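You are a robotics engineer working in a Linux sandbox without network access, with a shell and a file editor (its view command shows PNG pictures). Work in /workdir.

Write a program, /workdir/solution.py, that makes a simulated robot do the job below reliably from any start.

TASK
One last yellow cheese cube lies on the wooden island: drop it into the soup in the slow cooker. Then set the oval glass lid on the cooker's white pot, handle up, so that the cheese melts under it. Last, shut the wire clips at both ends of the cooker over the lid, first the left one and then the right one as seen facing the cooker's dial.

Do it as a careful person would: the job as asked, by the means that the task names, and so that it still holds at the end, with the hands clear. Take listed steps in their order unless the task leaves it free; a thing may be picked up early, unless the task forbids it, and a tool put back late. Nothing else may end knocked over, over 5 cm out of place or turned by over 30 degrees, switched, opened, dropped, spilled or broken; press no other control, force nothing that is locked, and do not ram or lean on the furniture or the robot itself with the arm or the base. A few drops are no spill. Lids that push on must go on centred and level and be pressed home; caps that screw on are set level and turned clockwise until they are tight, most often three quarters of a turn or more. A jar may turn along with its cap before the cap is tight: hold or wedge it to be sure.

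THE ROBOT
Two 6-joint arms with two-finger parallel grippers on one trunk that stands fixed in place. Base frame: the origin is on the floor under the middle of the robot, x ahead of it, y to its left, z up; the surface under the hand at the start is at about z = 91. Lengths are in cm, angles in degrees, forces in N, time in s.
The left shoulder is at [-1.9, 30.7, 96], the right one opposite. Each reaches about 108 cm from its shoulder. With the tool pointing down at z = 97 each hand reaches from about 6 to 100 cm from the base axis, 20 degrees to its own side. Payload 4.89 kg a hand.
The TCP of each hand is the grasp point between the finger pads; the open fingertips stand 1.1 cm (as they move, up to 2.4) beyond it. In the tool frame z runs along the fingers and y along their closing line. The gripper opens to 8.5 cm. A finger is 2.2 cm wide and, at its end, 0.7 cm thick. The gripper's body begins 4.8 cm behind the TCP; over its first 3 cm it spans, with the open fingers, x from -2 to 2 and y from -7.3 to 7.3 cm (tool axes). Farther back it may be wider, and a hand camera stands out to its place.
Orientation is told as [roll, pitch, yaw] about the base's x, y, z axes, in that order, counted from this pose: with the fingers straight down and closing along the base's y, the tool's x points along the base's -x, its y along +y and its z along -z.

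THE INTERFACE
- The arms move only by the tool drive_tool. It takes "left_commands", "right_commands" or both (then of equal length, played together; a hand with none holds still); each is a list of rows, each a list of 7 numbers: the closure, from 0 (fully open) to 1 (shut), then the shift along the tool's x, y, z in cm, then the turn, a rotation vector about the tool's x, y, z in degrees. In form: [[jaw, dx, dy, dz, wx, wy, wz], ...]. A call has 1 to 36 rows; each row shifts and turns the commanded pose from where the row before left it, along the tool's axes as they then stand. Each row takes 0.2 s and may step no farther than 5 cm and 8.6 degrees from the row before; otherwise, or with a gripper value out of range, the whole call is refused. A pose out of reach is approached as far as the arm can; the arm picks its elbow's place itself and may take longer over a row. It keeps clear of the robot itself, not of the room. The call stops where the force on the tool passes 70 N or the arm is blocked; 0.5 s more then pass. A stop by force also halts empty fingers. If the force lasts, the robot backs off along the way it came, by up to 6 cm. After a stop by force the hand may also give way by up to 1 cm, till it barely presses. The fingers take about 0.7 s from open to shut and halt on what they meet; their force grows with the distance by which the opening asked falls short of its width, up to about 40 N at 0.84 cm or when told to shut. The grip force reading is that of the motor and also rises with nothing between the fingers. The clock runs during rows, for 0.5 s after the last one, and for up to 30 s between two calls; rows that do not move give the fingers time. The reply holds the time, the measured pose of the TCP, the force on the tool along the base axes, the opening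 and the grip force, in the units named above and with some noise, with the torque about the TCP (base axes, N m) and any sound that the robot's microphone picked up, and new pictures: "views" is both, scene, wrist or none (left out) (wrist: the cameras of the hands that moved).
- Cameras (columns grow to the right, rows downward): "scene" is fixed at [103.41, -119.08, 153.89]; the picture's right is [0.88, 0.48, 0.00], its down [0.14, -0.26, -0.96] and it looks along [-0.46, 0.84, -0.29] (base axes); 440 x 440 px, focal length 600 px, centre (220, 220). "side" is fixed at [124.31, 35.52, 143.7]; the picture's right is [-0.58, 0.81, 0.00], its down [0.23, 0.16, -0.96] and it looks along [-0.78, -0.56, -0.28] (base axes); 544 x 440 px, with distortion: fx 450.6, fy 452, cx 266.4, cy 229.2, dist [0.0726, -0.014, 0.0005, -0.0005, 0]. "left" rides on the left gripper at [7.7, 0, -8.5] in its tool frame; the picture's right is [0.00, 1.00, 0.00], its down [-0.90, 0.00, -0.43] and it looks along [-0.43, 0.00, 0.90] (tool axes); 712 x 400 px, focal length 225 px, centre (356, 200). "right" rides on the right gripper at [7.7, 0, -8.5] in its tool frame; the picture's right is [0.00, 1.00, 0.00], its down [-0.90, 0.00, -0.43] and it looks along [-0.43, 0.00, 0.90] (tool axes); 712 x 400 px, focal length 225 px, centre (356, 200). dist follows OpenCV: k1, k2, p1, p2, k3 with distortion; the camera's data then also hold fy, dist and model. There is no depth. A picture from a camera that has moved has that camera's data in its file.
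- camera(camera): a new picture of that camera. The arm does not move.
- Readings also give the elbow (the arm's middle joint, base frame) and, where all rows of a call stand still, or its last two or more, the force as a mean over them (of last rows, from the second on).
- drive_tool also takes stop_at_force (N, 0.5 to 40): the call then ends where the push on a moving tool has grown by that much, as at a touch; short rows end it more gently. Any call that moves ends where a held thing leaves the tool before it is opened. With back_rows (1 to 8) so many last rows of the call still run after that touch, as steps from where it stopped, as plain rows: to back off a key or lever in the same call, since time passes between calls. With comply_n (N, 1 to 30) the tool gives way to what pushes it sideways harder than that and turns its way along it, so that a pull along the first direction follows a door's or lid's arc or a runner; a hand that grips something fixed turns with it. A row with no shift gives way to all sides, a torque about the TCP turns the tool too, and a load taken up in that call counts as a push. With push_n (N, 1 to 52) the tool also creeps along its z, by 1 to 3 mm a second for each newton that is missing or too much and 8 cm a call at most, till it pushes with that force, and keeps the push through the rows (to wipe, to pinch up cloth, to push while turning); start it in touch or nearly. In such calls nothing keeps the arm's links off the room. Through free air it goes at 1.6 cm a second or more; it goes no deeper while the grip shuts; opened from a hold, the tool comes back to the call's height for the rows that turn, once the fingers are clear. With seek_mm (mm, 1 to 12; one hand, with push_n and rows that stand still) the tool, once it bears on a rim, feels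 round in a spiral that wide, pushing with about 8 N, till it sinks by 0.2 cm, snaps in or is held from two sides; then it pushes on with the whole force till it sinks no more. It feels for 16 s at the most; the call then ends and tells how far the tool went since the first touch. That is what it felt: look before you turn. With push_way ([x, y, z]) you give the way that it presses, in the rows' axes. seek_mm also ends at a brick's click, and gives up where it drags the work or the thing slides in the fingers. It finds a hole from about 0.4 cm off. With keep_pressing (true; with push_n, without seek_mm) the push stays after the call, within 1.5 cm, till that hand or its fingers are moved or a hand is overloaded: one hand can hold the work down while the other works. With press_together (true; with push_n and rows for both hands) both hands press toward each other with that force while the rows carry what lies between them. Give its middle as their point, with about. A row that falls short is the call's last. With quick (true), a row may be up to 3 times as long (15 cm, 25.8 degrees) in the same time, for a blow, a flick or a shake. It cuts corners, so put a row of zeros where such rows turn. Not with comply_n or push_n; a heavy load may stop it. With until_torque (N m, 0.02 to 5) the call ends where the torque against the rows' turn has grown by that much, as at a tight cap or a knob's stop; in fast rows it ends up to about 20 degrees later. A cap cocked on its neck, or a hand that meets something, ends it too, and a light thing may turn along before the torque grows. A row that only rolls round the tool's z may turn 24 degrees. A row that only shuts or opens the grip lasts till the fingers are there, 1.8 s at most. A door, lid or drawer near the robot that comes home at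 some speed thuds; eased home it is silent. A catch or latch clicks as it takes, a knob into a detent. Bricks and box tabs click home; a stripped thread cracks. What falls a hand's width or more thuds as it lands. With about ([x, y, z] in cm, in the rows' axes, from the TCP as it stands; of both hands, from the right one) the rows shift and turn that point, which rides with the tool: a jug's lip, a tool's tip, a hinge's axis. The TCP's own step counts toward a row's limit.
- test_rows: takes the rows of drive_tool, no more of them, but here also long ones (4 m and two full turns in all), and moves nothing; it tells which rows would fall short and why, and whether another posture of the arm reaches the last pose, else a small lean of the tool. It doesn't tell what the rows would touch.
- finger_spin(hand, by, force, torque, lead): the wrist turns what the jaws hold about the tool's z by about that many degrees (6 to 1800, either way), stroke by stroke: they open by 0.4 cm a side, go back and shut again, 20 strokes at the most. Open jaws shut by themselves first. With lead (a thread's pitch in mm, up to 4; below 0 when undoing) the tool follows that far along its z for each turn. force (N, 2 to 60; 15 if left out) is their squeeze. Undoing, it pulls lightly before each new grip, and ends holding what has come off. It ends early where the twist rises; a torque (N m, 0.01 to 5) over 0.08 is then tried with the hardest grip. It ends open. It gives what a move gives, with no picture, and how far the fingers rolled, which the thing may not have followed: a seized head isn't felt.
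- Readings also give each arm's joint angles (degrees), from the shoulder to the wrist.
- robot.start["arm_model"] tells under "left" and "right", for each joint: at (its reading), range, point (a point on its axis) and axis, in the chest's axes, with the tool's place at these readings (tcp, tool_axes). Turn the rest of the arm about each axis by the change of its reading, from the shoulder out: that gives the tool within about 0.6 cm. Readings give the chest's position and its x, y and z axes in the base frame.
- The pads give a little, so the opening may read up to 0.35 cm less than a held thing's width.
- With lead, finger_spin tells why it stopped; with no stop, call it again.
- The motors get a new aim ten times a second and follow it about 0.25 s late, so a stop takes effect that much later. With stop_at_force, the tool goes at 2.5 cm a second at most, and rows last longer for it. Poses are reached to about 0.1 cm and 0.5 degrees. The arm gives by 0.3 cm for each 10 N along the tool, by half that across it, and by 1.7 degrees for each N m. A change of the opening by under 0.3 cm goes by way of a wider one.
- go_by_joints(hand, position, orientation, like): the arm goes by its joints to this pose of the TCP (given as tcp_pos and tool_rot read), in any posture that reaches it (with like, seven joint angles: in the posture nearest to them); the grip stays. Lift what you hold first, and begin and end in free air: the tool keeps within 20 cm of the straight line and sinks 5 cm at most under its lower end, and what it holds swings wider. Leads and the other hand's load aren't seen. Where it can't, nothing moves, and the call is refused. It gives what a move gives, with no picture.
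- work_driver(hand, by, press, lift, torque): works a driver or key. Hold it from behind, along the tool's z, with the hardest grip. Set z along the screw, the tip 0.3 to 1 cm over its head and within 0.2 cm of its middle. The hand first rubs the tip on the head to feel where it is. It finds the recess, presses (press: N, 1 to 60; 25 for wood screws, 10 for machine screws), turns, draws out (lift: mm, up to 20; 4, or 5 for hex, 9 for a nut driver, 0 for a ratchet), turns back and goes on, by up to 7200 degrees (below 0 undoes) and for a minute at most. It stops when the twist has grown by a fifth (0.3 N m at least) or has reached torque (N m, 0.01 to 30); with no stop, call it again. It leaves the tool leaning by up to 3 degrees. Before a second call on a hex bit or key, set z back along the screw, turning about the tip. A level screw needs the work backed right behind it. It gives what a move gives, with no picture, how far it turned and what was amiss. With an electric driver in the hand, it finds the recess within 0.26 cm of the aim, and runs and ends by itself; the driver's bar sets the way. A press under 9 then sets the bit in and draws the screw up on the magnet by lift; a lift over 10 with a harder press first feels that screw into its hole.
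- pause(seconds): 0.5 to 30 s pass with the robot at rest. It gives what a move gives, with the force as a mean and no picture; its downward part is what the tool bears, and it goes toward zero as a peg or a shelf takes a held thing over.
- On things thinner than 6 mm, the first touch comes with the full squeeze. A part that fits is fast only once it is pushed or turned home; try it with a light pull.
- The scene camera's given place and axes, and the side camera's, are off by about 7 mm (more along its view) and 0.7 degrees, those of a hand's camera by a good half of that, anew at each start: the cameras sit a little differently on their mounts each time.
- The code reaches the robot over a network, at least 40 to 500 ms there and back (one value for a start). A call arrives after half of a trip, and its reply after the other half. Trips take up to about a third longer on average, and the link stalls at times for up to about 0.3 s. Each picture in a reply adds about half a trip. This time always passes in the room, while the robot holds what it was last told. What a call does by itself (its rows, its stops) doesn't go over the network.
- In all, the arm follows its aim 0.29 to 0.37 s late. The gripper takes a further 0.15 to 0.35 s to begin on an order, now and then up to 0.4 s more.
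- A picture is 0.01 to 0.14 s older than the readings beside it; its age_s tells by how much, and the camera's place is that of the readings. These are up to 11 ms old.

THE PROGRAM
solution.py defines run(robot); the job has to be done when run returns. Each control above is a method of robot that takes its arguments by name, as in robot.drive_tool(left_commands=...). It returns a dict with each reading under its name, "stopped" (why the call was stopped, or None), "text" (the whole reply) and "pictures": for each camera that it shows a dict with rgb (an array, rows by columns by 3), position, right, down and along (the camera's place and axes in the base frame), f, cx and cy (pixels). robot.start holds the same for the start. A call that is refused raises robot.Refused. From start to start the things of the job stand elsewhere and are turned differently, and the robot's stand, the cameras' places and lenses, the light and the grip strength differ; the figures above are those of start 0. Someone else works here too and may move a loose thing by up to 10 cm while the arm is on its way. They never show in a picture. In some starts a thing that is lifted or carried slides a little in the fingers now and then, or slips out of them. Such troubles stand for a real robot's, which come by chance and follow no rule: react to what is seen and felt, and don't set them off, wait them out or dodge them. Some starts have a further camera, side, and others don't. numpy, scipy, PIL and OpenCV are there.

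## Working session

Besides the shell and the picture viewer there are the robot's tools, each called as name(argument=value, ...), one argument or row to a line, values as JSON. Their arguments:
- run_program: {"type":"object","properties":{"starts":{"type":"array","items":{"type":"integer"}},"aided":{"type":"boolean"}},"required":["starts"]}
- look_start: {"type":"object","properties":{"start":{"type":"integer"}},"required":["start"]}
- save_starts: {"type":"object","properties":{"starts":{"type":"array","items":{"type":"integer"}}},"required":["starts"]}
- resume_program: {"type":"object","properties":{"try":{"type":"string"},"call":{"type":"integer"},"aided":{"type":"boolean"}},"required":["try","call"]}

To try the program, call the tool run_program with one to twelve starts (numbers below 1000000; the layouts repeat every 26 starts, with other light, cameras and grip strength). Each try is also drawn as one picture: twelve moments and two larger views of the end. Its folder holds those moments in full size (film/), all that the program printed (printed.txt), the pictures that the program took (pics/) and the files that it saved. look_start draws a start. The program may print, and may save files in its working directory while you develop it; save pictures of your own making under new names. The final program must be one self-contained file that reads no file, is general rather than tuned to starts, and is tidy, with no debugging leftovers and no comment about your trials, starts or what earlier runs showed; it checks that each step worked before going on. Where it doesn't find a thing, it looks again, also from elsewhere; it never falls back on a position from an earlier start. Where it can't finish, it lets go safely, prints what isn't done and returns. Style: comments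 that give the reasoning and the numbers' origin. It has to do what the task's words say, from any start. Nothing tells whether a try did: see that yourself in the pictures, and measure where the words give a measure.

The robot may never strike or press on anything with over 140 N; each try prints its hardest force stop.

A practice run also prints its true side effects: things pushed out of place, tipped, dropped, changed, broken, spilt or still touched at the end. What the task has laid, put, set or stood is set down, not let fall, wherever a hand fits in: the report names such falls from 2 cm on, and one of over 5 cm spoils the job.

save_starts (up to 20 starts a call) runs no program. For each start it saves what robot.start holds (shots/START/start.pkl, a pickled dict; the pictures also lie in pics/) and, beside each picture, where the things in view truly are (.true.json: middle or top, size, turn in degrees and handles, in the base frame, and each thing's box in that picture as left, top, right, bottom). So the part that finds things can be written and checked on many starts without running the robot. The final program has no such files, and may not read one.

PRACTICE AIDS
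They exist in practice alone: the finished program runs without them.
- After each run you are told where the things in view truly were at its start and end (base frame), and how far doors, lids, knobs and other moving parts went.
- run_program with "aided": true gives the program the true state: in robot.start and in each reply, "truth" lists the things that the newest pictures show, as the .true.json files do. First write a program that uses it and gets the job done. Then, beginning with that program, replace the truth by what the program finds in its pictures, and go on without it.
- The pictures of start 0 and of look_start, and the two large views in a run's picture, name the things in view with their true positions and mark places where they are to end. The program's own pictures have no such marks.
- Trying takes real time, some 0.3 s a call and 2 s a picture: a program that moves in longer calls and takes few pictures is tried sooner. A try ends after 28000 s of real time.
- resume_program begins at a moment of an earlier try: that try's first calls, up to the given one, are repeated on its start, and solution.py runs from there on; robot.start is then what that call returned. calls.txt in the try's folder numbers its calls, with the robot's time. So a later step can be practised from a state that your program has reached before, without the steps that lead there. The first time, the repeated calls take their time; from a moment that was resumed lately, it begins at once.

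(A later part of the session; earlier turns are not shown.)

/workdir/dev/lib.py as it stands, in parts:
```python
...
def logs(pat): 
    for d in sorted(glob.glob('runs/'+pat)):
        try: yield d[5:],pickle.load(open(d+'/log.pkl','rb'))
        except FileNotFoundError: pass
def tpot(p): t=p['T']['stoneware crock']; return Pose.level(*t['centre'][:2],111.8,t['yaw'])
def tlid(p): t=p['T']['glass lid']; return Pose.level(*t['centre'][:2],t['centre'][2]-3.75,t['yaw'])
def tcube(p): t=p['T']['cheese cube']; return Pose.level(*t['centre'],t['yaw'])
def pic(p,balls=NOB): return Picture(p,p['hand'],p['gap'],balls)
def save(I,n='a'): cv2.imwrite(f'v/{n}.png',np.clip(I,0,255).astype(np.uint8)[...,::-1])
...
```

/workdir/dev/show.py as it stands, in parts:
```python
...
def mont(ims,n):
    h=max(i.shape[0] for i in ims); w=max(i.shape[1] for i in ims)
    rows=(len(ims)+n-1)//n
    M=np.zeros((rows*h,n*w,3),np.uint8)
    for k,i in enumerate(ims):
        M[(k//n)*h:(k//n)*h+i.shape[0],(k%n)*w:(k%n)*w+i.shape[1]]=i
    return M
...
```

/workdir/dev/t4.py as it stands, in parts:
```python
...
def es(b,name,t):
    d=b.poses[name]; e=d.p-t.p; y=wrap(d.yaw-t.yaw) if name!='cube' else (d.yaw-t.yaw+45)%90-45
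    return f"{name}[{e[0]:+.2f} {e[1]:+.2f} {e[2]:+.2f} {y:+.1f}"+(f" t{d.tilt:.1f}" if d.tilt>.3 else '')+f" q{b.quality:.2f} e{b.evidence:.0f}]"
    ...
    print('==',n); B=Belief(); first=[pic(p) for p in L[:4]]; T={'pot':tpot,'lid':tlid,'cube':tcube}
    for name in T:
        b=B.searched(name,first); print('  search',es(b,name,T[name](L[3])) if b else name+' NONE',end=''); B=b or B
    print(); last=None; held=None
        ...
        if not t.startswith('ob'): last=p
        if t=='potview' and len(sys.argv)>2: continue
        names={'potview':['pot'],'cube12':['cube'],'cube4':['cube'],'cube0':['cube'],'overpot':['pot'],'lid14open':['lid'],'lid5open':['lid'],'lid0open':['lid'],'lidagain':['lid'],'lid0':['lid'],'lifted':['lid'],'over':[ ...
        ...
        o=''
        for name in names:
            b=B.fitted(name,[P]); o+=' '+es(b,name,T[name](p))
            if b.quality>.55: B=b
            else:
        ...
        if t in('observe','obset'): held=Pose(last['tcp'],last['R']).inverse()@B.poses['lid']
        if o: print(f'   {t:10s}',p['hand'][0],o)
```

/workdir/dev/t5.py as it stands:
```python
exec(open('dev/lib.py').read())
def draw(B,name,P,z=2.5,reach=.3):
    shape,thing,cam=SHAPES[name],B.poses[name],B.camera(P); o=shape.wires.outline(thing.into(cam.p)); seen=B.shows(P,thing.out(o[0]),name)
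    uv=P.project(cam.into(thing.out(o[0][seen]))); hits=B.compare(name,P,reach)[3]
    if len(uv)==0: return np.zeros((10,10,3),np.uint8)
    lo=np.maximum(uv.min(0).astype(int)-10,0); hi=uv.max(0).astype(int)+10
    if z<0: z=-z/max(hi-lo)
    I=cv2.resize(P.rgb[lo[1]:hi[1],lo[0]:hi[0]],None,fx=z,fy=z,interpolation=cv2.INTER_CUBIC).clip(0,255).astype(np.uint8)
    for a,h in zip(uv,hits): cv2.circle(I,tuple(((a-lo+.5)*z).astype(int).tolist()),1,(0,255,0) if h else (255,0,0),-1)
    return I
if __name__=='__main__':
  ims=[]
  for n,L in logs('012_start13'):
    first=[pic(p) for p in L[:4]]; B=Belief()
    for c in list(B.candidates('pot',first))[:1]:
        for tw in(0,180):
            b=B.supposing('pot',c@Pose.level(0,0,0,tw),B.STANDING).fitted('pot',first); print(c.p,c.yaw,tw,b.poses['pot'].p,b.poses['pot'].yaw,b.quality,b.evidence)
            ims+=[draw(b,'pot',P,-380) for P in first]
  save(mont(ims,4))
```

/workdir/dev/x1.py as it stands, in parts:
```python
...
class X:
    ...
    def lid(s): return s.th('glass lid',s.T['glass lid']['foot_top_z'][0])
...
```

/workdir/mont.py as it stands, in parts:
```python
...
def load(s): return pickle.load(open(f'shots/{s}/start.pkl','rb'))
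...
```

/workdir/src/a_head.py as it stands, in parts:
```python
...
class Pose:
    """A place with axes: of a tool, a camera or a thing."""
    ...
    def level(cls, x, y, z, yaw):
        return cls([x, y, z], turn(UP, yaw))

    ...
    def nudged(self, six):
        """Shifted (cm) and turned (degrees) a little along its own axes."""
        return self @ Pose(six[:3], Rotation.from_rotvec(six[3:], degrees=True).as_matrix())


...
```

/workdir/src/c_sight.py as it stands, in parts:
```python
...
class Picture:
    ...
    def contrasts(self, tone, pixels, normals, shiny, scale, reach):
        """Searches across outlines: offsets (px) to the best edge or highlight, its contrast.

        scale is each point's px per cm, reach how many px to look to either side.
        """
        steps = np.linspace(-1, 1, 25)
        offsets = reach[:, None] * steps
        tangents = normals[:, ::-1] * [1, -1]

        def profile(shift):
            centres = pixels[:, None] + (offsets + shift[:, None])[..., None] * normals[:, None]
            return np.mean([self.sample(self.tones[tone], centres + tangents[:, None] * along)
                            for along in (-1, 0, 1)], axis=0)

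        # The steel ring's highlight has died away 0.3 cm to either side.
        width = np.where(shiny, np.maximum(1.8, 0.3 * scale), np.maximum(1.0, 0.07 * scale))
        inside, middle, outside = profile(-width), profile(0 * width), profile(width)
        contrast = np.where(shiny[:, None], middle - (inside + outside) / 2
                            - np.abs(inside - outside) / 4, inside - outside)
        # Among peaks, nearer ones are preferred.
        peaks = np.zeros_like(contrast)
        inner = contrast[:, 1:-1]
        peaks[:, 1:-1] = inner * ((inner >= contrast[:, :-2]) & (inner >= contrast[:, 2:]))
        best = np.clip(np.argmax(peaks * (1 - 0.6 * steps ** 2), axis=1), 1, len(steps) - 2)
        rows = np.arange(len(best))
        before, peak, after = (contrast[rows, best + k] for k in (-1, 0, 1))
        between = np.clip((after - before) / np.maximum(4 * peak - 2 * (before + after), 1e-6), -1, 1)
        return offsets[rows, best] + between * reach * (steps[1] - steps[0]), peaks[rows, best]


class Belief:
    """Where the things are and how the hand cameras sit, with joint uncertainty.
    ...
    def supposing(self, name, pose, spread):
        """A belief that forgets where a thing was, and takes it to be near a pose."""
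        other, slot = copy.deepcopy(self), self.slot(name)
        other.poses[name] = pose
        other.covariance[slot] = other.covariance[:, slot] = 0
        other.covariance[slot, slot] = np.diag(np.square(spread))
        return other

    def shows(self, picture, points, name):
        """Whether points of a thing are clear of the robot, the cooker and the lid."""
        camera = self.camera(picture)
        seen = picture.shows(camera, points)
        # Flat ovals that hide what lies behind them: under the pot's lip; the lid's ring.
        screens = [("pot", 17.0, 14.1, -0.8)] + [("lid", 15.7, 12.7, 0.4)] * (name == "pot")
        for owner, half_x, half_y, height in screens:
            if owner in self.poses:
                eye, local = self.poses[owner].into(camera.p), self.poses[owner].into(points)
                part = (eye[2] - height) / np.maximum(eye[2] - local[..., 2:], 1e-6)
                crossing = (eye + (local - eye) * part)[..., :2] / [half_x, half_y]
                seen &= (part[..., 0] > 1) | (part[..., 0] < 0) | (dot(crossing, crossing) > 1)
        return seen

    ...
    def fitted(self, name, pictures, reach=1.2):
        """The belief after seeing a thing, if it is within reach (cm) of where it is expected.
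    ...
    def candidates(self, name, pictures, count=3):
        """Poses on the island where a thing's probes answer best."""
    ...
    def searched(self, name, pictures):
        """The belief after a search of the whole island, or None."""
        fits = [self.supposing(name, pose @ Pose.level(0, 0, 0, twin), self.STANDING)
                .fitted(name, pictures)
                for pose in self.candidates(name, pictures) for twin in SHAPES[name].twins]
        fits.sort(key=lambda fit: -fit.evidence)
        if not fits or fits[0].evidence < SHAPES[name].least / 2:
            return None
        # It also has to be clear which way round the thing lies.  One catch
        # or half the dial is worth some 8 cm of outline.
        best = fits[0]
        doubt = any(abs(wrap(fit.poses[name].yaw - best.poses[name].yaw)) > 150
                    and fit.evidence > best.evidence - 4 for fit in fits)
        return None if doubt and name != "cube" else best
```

View /workdir/v/a.png

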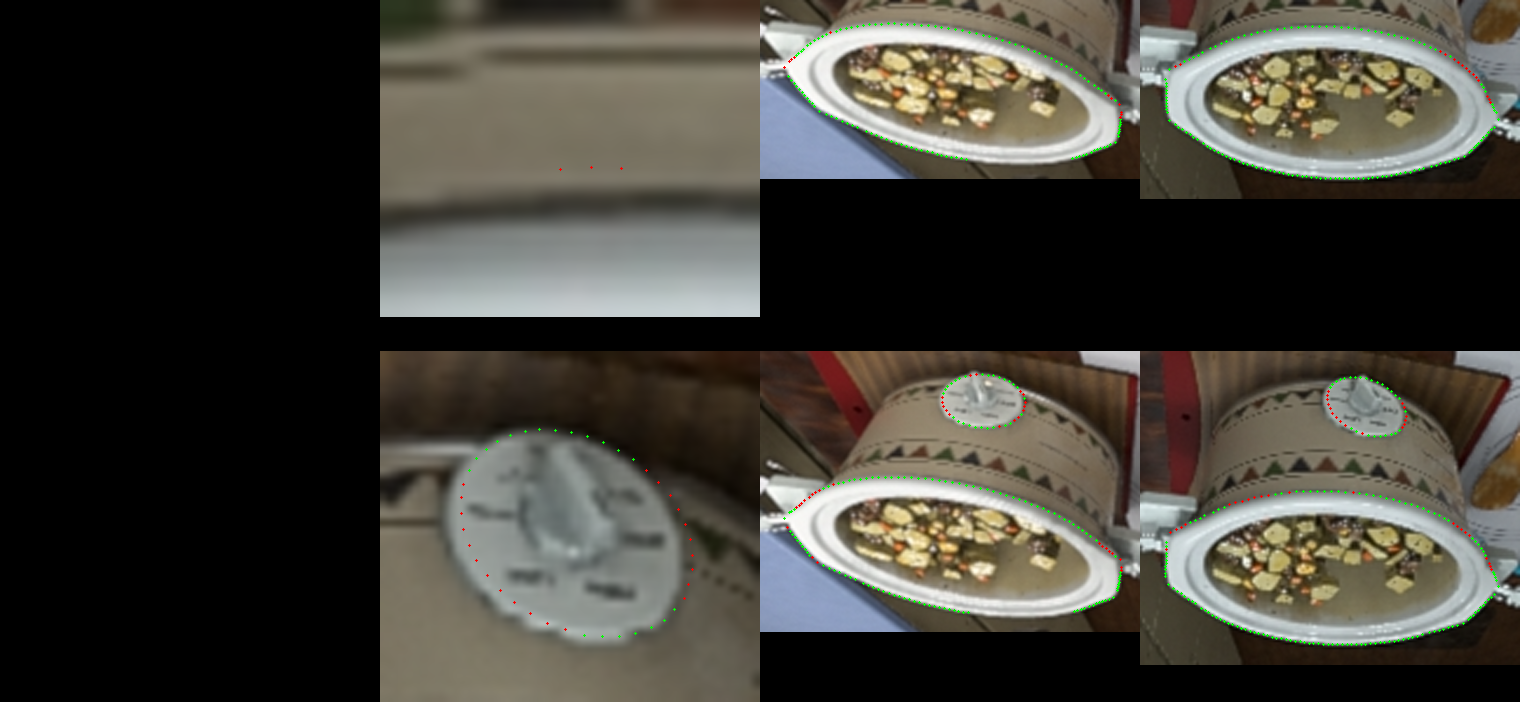

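```bash
cd /workdir && python3 - <<'EOF'
s=open('src/c_sight.py').read()
s=s.replace("""        fits = [self.supposing(name, pose @ Pose.level(0, 0, 0, twin), self.STANDING)
                .fitted(name, pictures)
                for pose in self.candidates(name, pictures) for twin in SHAPES[name].twins]
""","""        fits = []
        for pose in self.candidates(name, pictures):
            rough = self.supposing(name, pose, self.STANDING).fitted(name, pictures, 2.2).poses[name]
            for twin in SHAPES[name].twins:
                pose = Pose.level(*rough.p[:2], pose.p[2], rough.yaw + twin)
                fits.append(self.supposing(name, pose, self.STANDING).fitted(name, pictures))
""")
s=s.replace("""        # Flat ovals that hide what lies behind them: under the pot's lip; the lid's ring.
        screens = [("pot", 17.0, 14.1, -0.8)] + [("lid", 15.7, 12.7, 0.4)] * (name == "pot")
""","""        # Flat ovals that hide what lies behind them: two through the cooker, one round the lid.
        screens = [("pot", 17.0, 14.1, -0.8), ("pot", 15.0, 12.0, -7.0)]
        screens += [("lid", 15.7, 12.7, 0.4)] * (name == "pot")
""")
s=s.replace("""        width = np.where(shiny, np.maximum(1.8, 0.3 * scale), np.maximum(1.0, 0.07 * scale))
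""","""        width = np.where(shiny, np.maximum(1.8, 0.3 * scale), np.maximum(1.0, 0.07 * scale))
        width = np.maximum(width, offsets[:, 1] - offsets[:, 0])
""")
open('src/c_sight.py','w').write(s)
EOF
time python3 dev/t4.py '012*' nopotview
```

```text
== 012_start13
  search pot[-0.35 +0.54 -0.00 +0.3 q0.94 e109]  search lid[-0.18 +0.30 -0.02 -0.2 q0.93 e130]  search cube[-0.02 +0.37 +0.02 +2.9 q0.96 e6]
   cube12     r  cube[-0.04 +0.27 +0.01 +1.6 q1.00 e4]
   cube4      r  cube[-0.03 +0.25 +0.01 +1.3 q1.00 e4]
   cube0      r  cube[-0.02 +0.21 +0.01 +1.0 q1.00 e4]
   overpot    r  pot[+0.03 +0.24 -0.02 +0.3 q0.88 e18]
   lid14open  r  lid[+0.00 +0.06 -0.03 -0.2 q0.93 e47]
   lid5open   r  lid[+0.01 +0.06 -0.03 -0.2 q0.92 e33]
   lid0open   r  lid[+0.01 +0.05 -0.02 -0.2 q0.92 e25]
   lid0       r  lid[+0.06 +0.05 +0.01 -0.4 t0.3 q1.00 e23]
   lifted     r  lid[+0.13 -0.00 +0.03 -0.2 t0.6 q1.00 e23]
   over       r  lid[-0.09 -0.02 -0.02 -0.7 t0.8 q1.00 e23]
   observe    l  lid[-0.11 -0.10 -0.01 -0.1 t0.9 q0.96 e38] pot[-0.03 +0.16 -0.04 +0.1 q0.84 e28]  REL [-0.1  -0.2   0.02] true tilt 1
   set        r  lid[-0.01 +0.02 +0.02 -1.0 t0.3 q0.99 e23]
   obset      l  lid[+0.00 +0.04 -0.00 -0.7 q0.95 e37] pot[-0.03 +0.15 -0.03 +0.1 q0.85 e34]  REL [ 0.03 -0.11  0.02] true tilt 0
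   lidon      r  lid[+0.03 -0.06 +0.00 +0.5 q0.89 e43]
   oblidon    l  lid[+0.02 -0.06 -0.01 +0.5 q0.90 e52] pot[-0.03 +0.13 -0.02 +0.1 q0.84 e40]  REL [ 0.05 -0.19  0.  ] true tilt 0
   potendleft l  lid[+0.03 +0.04 -0.05 +0.5 q0.90 e52] pot[-0.04 +0.12 -0.03 +0.1 q0.85 e36]
== 012_start2
  search pot[+0.08 -0.10 +0.00 -0.4 q0.85 e121]  search lid[+0.05 -0.06 -0.06 +0.3 q0.94 e115]  search cube[+0.09 -0.05 +0.02 +4.8 q1.00 e7]
   cube12     r  cube[-0.02 +0.06 +0.02 +3.0 q0.97 e3]
   cube4      r  cube[-0.02 +0.04 +0.02 +2.1 q1.00 e4]
   cube0      r  cube[-0.02 +0.02 +0.01 +1.7 q1.00 e4]
   overpot    r  pot[+0.02 +0.02 -0.02 -0.3 q0.82 e16]
   lid14open  r  lid[-0.02 +0.04 -0.06 +0.3 q0.92 e46]
   lid5open   r  lid[-0.03 +0.04 -0.06 +0.3 q0.93 e37]
   lid0open   r  lid[-0.03 +0.05 -0.06 +0.3 q0.94 e30]
   lid0       r  lid[-0.02 +0.12 -0.02 -0.8 t0.3 q1.00 e25]
   lifted     r  lid[-0.02 +0.09 -0.04 -1.3 t0.9 q1.00 e25]
   over       r  lid[-0.18 +0.11 +0.11 +2.9 t0.4 q1.00 e25]
   observe    l  lid[-0.14 +0.09 +0.08 +1.2 t0.8 q0.76 e24] pot[+0.02 +0.01 -0.02 -0.3 q0.79 e21]  REL [-0.14  0.09  0.13] true tilt 0
   set        r  lid[-0.15 +0.13 +0.14 +2.7 t0.7 q0.99 e24]
   obset      l  lid[-0.09 +0.10 +0.13 +0.5 t0.5 q0.81 e29] pot[+0.03 -0.00 -0.03 -0.3 q0.82 e29]  REL [-0.11  0.11  0.17] true tilt 0
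   lidon      r  lid[-0.01 +0.07 +0.03 +0.0 t0.5 q0.91 e45]
   oblidon    l  lid[+0.03 +0.07 -0.06 +0.1 q0.89 e50] pot[+0.02 -0.01 -0.03 -0.3 q0.82 e35]  REL [ 0.01  0.08 -0.02] true tilt 0
   potendleft l  lid[+0.04 +0.07 +0.05 +0.1 q0.78 e37] pot[+0.03 -0.03 +0.01 -0.3 q0.94 e45]
== 012_start24
  search pot[-0.21 -0.40 +0.01 -0.1 q0.83 e94]  search lid[-0.33 -0.35 -0.05 +0.2 q0.95 e117]  search cube[-0.12 -0.39 +0.01 +4.3 q1.00 e7]
   cube12     r  cube[-0.19 -0.29 +0.03 +3.4 q1.00 e4]
   cube4      r  cube[-0.21 -0.29 +0.03 +2.8 q1.00 e4]
   cube0      r  cube[-0.21 -0.30 +0.04 +2.2 q1.00 e4]
   overpot    r  pot[-0.19 -0.23 -0.03 -0.1 q0.77 e13]
   lid14open  r  lid[-0.08 -0.03 -0.03 +0.2 q0.90 e43]
   lid5open   r  lid[-0.09 -0.03 -0.03 +0.2 q0.92 e35]
   lid0open   r  lid[-0.10 -0.04 -0.03 +0.2 q0.92 e25]
   lid0       r  lid[-0.05 -0.02 +0.04 +0.6 t0.6 q1.00 e24]
   lifted     r  lid[-0.10 +0.02 +0.05 +0.8 t0.5 q1.00 e24]
   over       r  lid[-0.22 +0.10 +0.18 +1.8 t0.7 q0.99 e23]
   observe    l  lid[-0.19 -0.01 +0.21 +0.4 t1.0 q0.89 e36] pot[+0.02 -0.12 +0.02 -0.0 q0.82 e26]  REL [-0.16  0.14  0.22] true tilt 0
   set        r  lid[-0.22 +0.03 +0.23 +2.6 t0.6 q1.00 e24]
   obset      l  lid[-0.16 -0.05 +0.26 +0.5 t0.7 q0.90 e37] pot[+0.03 -0.13 +0.03 +0.0 q0.83 e34]  REL [-0.18  0.09  0.23] true tilt 0
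   lidon      r  lid[-0.06 -0.06 +0.11 +0.2 t0.5 q0.90 e42]
   oblidon    l  lid[-0.04 -0.08 +0.14 +0.3 q0.88 e50] pot[+0.03 -0.13 +0.04 +0.0 q0.81 e36]  REL [-0.06  0.06  0.09] true tilt 0
   potendleft l  lid[-0.01 -0.07 +0.11 +0.2 q0.86 e47] pot[+0.03 -0.11 +0.05 +0.0 q0.90 e47]
== 012_start33
  search pot[+0.80 -0.33 +0.01 -0.0 q0.76 e81]  search lid[+0.32 -0.24 -0.09 +0.4 q0.95 e119]  search cube[+0.45 -0.13 -0.00 +3.2 q1.00 e7]
   cube12     l  cube[+0.31 +0.03 -0.00 +2.5 q1.00 e4]
   cube4      l  cube[+0.29 +0.04 -0.01 +2.2 q1.00 e4]
   cube0      l  cube[+0.26 +0.03 -0.02 +2.0 q1.00 e4]
   overpot    l  pot[+0.24 -0.18 -0.02 +0.1 t0.4 q0.67 e9]
   lid14open  l  lid[+0.01 -0.06 -0.08 +0.5 q0.92 e47]
   lid5open   l  lid[+0.00 -0.06 -0.09 +0.4 q0.96 e38]
   lid0open   l  lid[+0.00 -0.06 -0.10 +0.4 q0.88 e25]
   lid0       l  lid[-0.04 +0.06 -0.15 +1.5 q1.00 e24]
   lifted     l  lid[-0.05 +0.03 -0.04 +1.5 q1.00 e24]
   over       l  lid[-0.19 +0.07 -0.02 +2.9 t1.0 q1.00 e24]
   observe    r  lid[-0.12 +0.05 +0.02 +0.4 t1.0 q0.70 e18] pot[+0.15 -0.04 +0.01 +0.1 t0.4 q0.88 e19]  REL [-0.29  0.08  0.02] true tilt 0
   set        l  lid[-0.11 +0.15 +0.03 +2.7 t0.9 q1.00 e24]
   obset      r  lid[-0.05 +0.01 +0.07 +0.4 t0.5 q0.67 e14] pot[+0.14 -0.02 +0.02 +0.0 t0.4 q0.86 e25]  REL [-0.19  0.02  0.05] true tilt 0
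   lidon      l  lid[+0.04 -0.12 -0.06 -0.4 t0.9 q0.85 e40]
   oblidon    r  lid[+0.02 -0.10 +0.02 -0.3 t0.9 q0.68 e24] pot[+0.13 -0.02 +0.02 +0.0 t0.4 q0.77 e25]  REL [-0.11 -0.08 -0.01] true tilt 0
   potendleft l  lid[+0.09 -0.05 -0.01 -0.4 t0.7 q0.90 e52] pot[+0.15 -0.01 +0.03 +0.0 t0.4 q0.90 e43]
== 012_start41
  search pot[-0.37 -0.06 +0.00 +0.1 q0.91 e131]  search lid[-0.28 -0.13 -0.03 -0.3 q0.93 e114]  search cube[-0.19 -0.08 +0.02 -1.8 q1.00 e7]
   cube12     l  cube[-0.14 -0.04 +0.02 -0.6 q0.94 e3]
   cube4      l  cube[-0.13 -0.05 +0.02 +0.4 q1.00 e4]
   cube0      l  cube[-0.12 -0.05 +0.03 +0.6 q1.00 e4]
   overpot    l  pot[-0.17 -0.00 -0.01 +0.2 q0.68 e9]
   lid14open  l  lid[-0.14 -0.04 -0.05 -0.3 q0.92 e47]
   lid5open   l  lid[-0.15 -0.05 -0.04 -0.3 q0.88 e31]
   lid0open   l  lid[-0.15 -0.05 -0.04 -0.3 q0.85 e21]
   lid0       l  lid[-0.27 -0.13 +0.09 +1.9 t0.3 q1.00 e23]
   lifted     l  lid[-0.18 -0.05 +0.06 -0.3 t0.6 q1.00 e23]
   over       l  lid[-0.05 +0.02 +0.06 -0.1 t0.6 q1.00 e23]
   observe    r  lid[-0.07 -0.05 +0.03 +0.4 t0.8 q0.67 e16] pot[-0.07 -0.05 -0.01 +0.1 q0.88 e18]  REL [-0.03  0.01  0.03] true tilt 1
   set        l  lid[-0.12 -0.07 +0.06 -1.0 t0.3 q1.00 e23]
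   obset      r  lid[-0.12 -0.13 +0.05 +0.3 q0.81 e27] pot[-0.05 -0.04 -0.00 +0.1 q0.89 e26]  REL [-0.07 -0.09  0.05] true tilt 0
   lidon      l  lid[-0.09 -0.13 -0.02 +0.3 t0.3 q0.90 e45]
   oblidon    r  lid[-0.10 -0.13 -0.00 +0.3 q0.82 e42] pot[-0.05 -0.05 -0.00 +0.1 q0.75 e22]  REL [-0.06 -0.09 -0.  ] true tilt 0
   potendleft l  lid[-0.09 -0.13 -0.00 +0.3 q0.89 e51] pot[-0.06 -0.03 -0.00 +0.1 q0.95 e47]
== 012_start6
  search pot[+1.60 -0.46 -0.00 -175.4 q0.81 e54]  search lid[+0.28 -0.31 -0.06 +0.1 q0.91 e162]  search cube[+0.60 -0.34 +0.00 +0.4 q0.99 e10]
   cube12     r  cube[+0.66 -0.52 +0.00 +0.5 q0.06 e-3] REJ search cube[-0.40 -0.30 +0.00 +1.6 q1.00 e4]
   cube4      r  cube[-0.38 -0.29 +0.01 +2.4 q1.00 e4]
   cube0      r  cube[-0.37 -0.27 +0.01 +2.4 q1.00 e4]
   overpot    r  pot[+1.45 -0.23 +0.01 -176.8 q0.14 e-20] REJ
   lid14open  r  lid[+0.16 +0.09 -0.04 +0.1 q0.80 e30]
   lid5open   r  lid[+0.14 +0.08 -0.04 +0.1 q0.75 e19]
   lid0open   r  lid[+0.13 +0.07 -0.03 +0.1 q0.62 e6]
   lid0       r  lid[-0.12 -0.20 +0.17 -0.2 t0.3 q0.79 e10]
   lifted     r  lid[-0.17 -0.21 +0.16 -1.0 t0.3 q0.83 e12]
   over       r  lid[+0.36 +0.08 +0.06 +0.2 t0.7 q0.82 e10]
   observe    l  lid[-0.03 -0.04 +0.13 +0.6 t0.3 q0.94 e38] pot[+0.95 -0.16 -0.02 -176.2 t0.3 q0.30 e-10] REJ  REL [-1.1   0.04  0.16] true tilt 0
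   set        r  lid[+0.29 -0.20 +0.45 -0.8 t2.7 q0.78 e9]
   obset      l  lid[+0.14 -0.16 +0.48 +0.9 t3.1 q0.86 e31] pot[+0.93 -0.17 -0.02 -176.2 t0.4 q0.26 e-17] REJ  REL [-0.91 -0.08  0.5 ] true tilt 0
   lidon      r  lid[+0.23 -0.08 +0.24 +0.6 t4.7 q0.79 e30]
   oblidon    l  lid[+0.24 -0.06 +0.20 +0.5 t4.5 q0.77 e35] pot[+0.92 -0.17 -0.01 -176.1 t0.4 q0.21 e-27] REJ  REL [-0.79  0.02  0.23] true tilt 0
   potendleft l  lid[+0.28 -0.08 +0.20 +0.4 t4.7 q0.82 e42] pot[+0.53 +0.00 -0.03 -178.4 t0.6 q0.49 e-1] REJ
real	0m25.572s
user	0m25.924s
sys	0m0.367s
```

```bash
cd /workdir && python3 - <<'EOF'
s=open('dev/t4.py').read()
s=s.replace("""    for name in T:
        b=B.searched(name,first); print""","""    b=B.searched('pot',first); print('  rough',es(b,'pot',tpot(L[3])) if b else 'NONE')
    first=[pic(p) for p in L[:6]]
    for name in T:
        b=B.searched(name,first[4:] if name=='pot' else first); print""")
s=s.replace("if t=='potview' and len(sys.argv)>2: continue","if t in('potview','overpot'): continue")
s=s.replace("""        o=''
        for name in names:
            b=B.fitted(name,[P]);""","""        o=''
        if t in('over','set','lidon'): own=P; continue
        for name in names:
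            b=B.fitted(name,[P]+([own] if t.startswith('ob') and name=='lid' else []));""")
s=s.replace("if o: print(","if o and (len(sys.argv)<3 or t.startswith('ob') or 'REJ' in o): print(")
open('dev/t4.py','w').write(s)
EOF
time python3 dev/t4.py '012*' short
```

```text
== 012_start13
  rough pot[-0.35 +0.54 -0.00 +0.3 q0.94 e109]
  search pot[-0.31 -0.44 +0.00 +0.1 q0.91 e84]  search lid[-0.04 -0.00 -0.05 -0.3 q0.94 e201]  search cube[+0.07 -0.05 +0.02 +0.7 q0.95 e8]
   observe    l  lid[-0.14 -0.07 -0.06 -0.1 t0.9 q0.96 e61] pot[-0.07 +0.01 -0.01 -0.1 q0.81 e25]  REL [-0.06 -0.08 -0.05] true tilt 1
   obset      l  lid[-0.00 -0.00 -0.04 -0.6 q0.96 e59] pot[-0.07 +0.02 -0.01 -0.1 q0.86 e35]  REL [ 0.07 -0.02 -0.04] true tilt 0
   oblidon    l  lid[+0.01 -0.08 -0.04 +0.5 q0.90 e96] pot[-0.06 +0.02 -0.00 -0.1 q0.83 e39]  REL [ 0.07 -0.1  -0.03] true tilt 0
== 012_start2
  rough pot[+0.08 -0.10 +0.00 -0.4 q0.85 e121]
  search pot NONE  search lid[-0.17 +0.09 -0.05 +0.4 q0.94 e114]  search cube[-0.17 +0.24 +0.01 +4.9 q1.00 e7]Traceback (most recent call last):
  File "/workdir/dev/t4.py", line 32, in <module>
    b=B.fitted(name,[P]+([own] if t.startswith('ob') and name=='lid' else [])); o+=' '+es(b,name,T[name](p))
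  File "<string>", line 159, in fitted
  File "<string>", line 159, in <genexpr>
  File "<string>", line 125, in compare
KeyError: 'pot'

real	0m14.410s
user	0m15.988s
sys	0m0.340s
```

```bash
cd /workdir && sed -i "s/first\[4:\] if name=='pot' else first/first/" dev/t4.py && time python3 dev/t4.py '012*' short
```

```text
== 012_start13
  rough pot[-0.35 +0.54 -0.00 +0.3 q0.94 e109]
  search pot[+0.01 +0.09 +0.01 +0.1 q0.91 e185]  search lid[-0.01 -0.02 -0.03 -0.2 q0.94 e200]  search cube[+0.09 -0.06 +0.02 -0.1 q0.95 e8]
   observe    l  lid[-0.15 -0.07 -0.06 -0.1 t0.9 q0.97 e61] pot[-0.04 +0.08 -0.00 +0.0 q0.83 e27]  REL [-0.1  -0.14 -0.04] true tilt 1
   obset      l  lid[-0.01 +0.01 -0.04 -0.7 q0.96 e59] pot[-0.05 +0.07 +0.00 -0.0 q0.85 e34]  REL [ 0.04 -0.07 -0.04] true tilt 0
   oblidon    l  lid[+0.01 -0.09 -0.03 +0.5 q0.90 e97] pot[-0.05 +0.07 +0.00 -0.0 q0.83 e39]  REL [ 0.06 -0.16 -0.04] true tilt 0
== 012_start2
  rough pot[+0.08 -0.10 +0.00 -0.4 q0.85 e121]
  search pot[-0.13 +0.14 -0.01 -0.2 q0.86 e208]  search lid[-0.08 +0.13 -0.03 +0.3 q0.94 e116]  search cube[-0.05 +0.11 +0.03 +5.0 q1.00 e7]
   observe    l  lid[-0.07 +0.07 +0.12 +0.5 t0.8 q0.90 e57] pot[-0.01 +0.05 -0.03 -0.1 q0.89 e28]  REL [-0.06  0.01  0.14] true tilt 0
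   obset      l  lid[-0.05 +0.13 +0.12 +0.4 t0.8 q0.90 e57] pot[-0.01 +0.05 -0.03 -0.1 q0.89 e36]  REL [-0.04  0.08  0.14] true tilt 0
   oblidon    l  lid[+0.06 +0.04 -0.02 +0.1 q0.87 e90] pot[-0.02 +0.05 -0.03 -0.1 q0.88 e41]  REL [ 0.08 -0.01  0.  ] true tilt 0
== 012_start24
  rough pot[-0.21 -0.40 +0.01 -0.1 q0.83 e94]
  search pot[+0.08 -0.24 +0.03 -0.0 q0.85 e177]  search lid[-0.03 -0.14 -0.06 -0.0 q0.94 e171]  search cube[+0.04 -0.26 -0.00 +4.1 q0.95 e9]
   observe    l  lid[-0.08 +0.04 +0.20 +0.3 t1.0 q0.93 e60] pot[+0.02 -0.13 +0.04 -0.1 q0.78 e24]  REL [-0.1   0.17  0.17] true tilt 0
   obset      l  lid[-0.10 +0.01 +0.24 +0.6 t0.8 q0.95 e62] pot[+0.02 -0.12 +0.05 -0.1 q0.84 e35]  REL [-0.11  0.13  0.19] true tilt 0
   oblidon    l  lid[+0.01 -0.08 +0.11 +0.2 q0.89 e92] pot[+0.02 -0.11 +0.06 -0.1 q0.80 e35]  REL [-0.01  0.04  0.05] true tilt 0
== 012_start33
  rough pot[+0.80 -0.33 +0.01 -0.0 q0.76 e81]
  search pot[+0.10 +0.04 +0.03 -0.0 q0.87 e200]  search lid[+0.10 -0.03 -0.05 -0.1 q0.96 e130]  search cube[+24.29 +45.14 +0.00 -1.8 q0.55 e2]
   cube12     l  cube[+24.29 +45.14 +0.00 -1.8 q0.00 e0] REJ search cube[-0.00 -0.07 -0.00 +0.7 q1.00 e4]
   observe    r  lid[-0.17 -0.17 +0.18 -0.2 t1.1 q0.77 e38] pot[+0.07 +0.01 +0.04 +0.0 q0.92 e21]  REL [-0.25 -0.18  0.14] true tilt 0
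   obset      r  lid[-0.11 -0.19 +0.24 -0.2 t0.8 q0.75 e34] pot[+0.07 +0.01 +0.04 +0.0 q0.86 e26]  REL [-0.18 -0.2   0.21] true tilt 0
   oblidon    r  lid[+0.00 -0.09 +0.11 -0.4 t0.4 q0.77 e66] pot[+0.07 +0.01 +0.04 +0.1 q0.76 e24]  REL [-0.06 -0.1   0.07] true tilt 0
== 012_start41
  rough pot[-0.37 -0.06 +0.00 +0.1 q0.91 e131]
  search pot[-0.13 +0.01 +0.03 +0.0 q0.92 e227]  search lid[-0.12 +0.01 -0.03 -0.3 q0.95 e129]  search cube[-0.07 +0.01 +0.04 +1.0 q1.00 e10]
   observe    r  lid[-0.04 -0.07 +0.05 +0.5 t0.7 q0.82 e44] pot[-0.03 -0.02 -0.01 +0.0 q0.88 e18]  REL [-0.03 -0.04  0.05] true tilt 1
   obset      r  lid[-0.08 -0.14 +0.06 +0.4 q0.89 e51] pot[-0.02 -0.02 -0.01 +0.0 q0.89 e27]  REL [-0.07 -0.12  0.06] true tilt 0
   oblidon    r  lid[-0.09 -0.13 +0.02 +0.4 q0.86 e87] pot[-0.02 -0.02 -0.00 +0.1 q0.75 e22]  REL [-0.07 -0.11  0.03] true tilt 0
== 012_start6
  rough pot[+1.60 -0.46 -0.00 -175.4 q0.81 e54]
  search pot[-0.18 -0.01 +0.02 +0.0 q0.92 e209]  search lid[-0.10 -0.02 -0.03 +0.0 q0.94 e265]  search cube[-0.10 -0.01 +0.07 -7.5 q0.95 e16]
   observe    l  lid[+0.02 -0.03 +0.02 -0.3 t0.4 q0.91 e48] pot[-0.05 -0.01 -0.03 +0.1 q0.85 e28]  REL [ 0.07 -0.03  0.05] true tilt 0
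   obset      l  lid[-0.03 +0.05 +0.29 +1.0 t0.7 q0.81 e36] pot[-0.05 -0.01 -0.03 +0.1 q0.89 e38]  REL [0.02 0.05 0.32] true tilt 0
   oblidon    l  lid[-0.03 +0.05 +0.02 +0.3 q0.85 e80] pot[-0.05 -0.01 -0.04 +0.1 q0.85 e41]  REL [0.02 0.06 0.05] true tilt 0
real	0m42.513s
user	0m47.862s
sys	0m0.287s
```

```bash
cd /workdir && cat > dev/t6.py <<'EOF'
exec(open('dev/t5.py').read().split("if __name__")[0])
S,mounts=pickle.load(open('dev/cal.pkl','rb'))
ims=[]
for n,L in logs('012_start33'):
    first=[pic(p) for p in L[:6]]; B=Belief().searched('pot',first).searched('lid',first)
    print([p['T']['cheese cube']['centre'] for p in L[:8]])
    for c in B.candidates('cube',first,5):
        b=B.supposing('cube',c,B.STANDING).fitted('cube',first); print(c.p,b.poses['cube'].p,b.quality,b.evidence)
    b=B.supposing('cube',tcube(L[3]),B.STANDING).fitted('cube',first); print(b.poses['cube'].p,b.quality,b.evidence)
    ims+=[draw(b,'cube',P,-200) for P in first]
save(mont(ims,6),'b'); ims=[]
for n,L in logs('012_start[234][31]'):
  for p in L:
    if p['tag'] in('observe','oblidon','lid14open'):
        B=Belief(); B.poses[p['hand']]=B.poses[p['hand']].nudged(mounts[n,p['hand']]); B.poses['lid']=tlid(p); ims.append(draw(B,'lid',pic(p),-500))
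save(mont(ims,3))
EOF
python3 dev/t6.py
```

```text
[[36.0, -19.2, 91.8], [36.0, -19.2, 91.8], [36.0, -19.2, 91.8], [36.0, -19.2, 91.8], [36.0, -19.2, 91.8], [36.0, -19.2, 91.8], [36.0, -19.2, 91.8], [36.0, -19.2, 91.8]]
[60.5 25.5 91.8] [60.35383219 25.92157117 91.80338147] 0.5123809523809522 0.43333333333332646
[68.5 25.  91.8] [68.67754785 25.04558927 91.78357068] 0.34547511312217205 -5.691666666666661
[73.  24.5 91.8] [72.82397325 24.58301551 91.76091821] 0.4510233918128656 -1.6749999999999954
[ 36.  -19.   91.8] [ 36.06311167 -19.17558125  91.80374726] 1.0 6.999999999999998
[ 36.06271826 -19.17515715  91.8037544 ] 1.0 6.999999999999998
```

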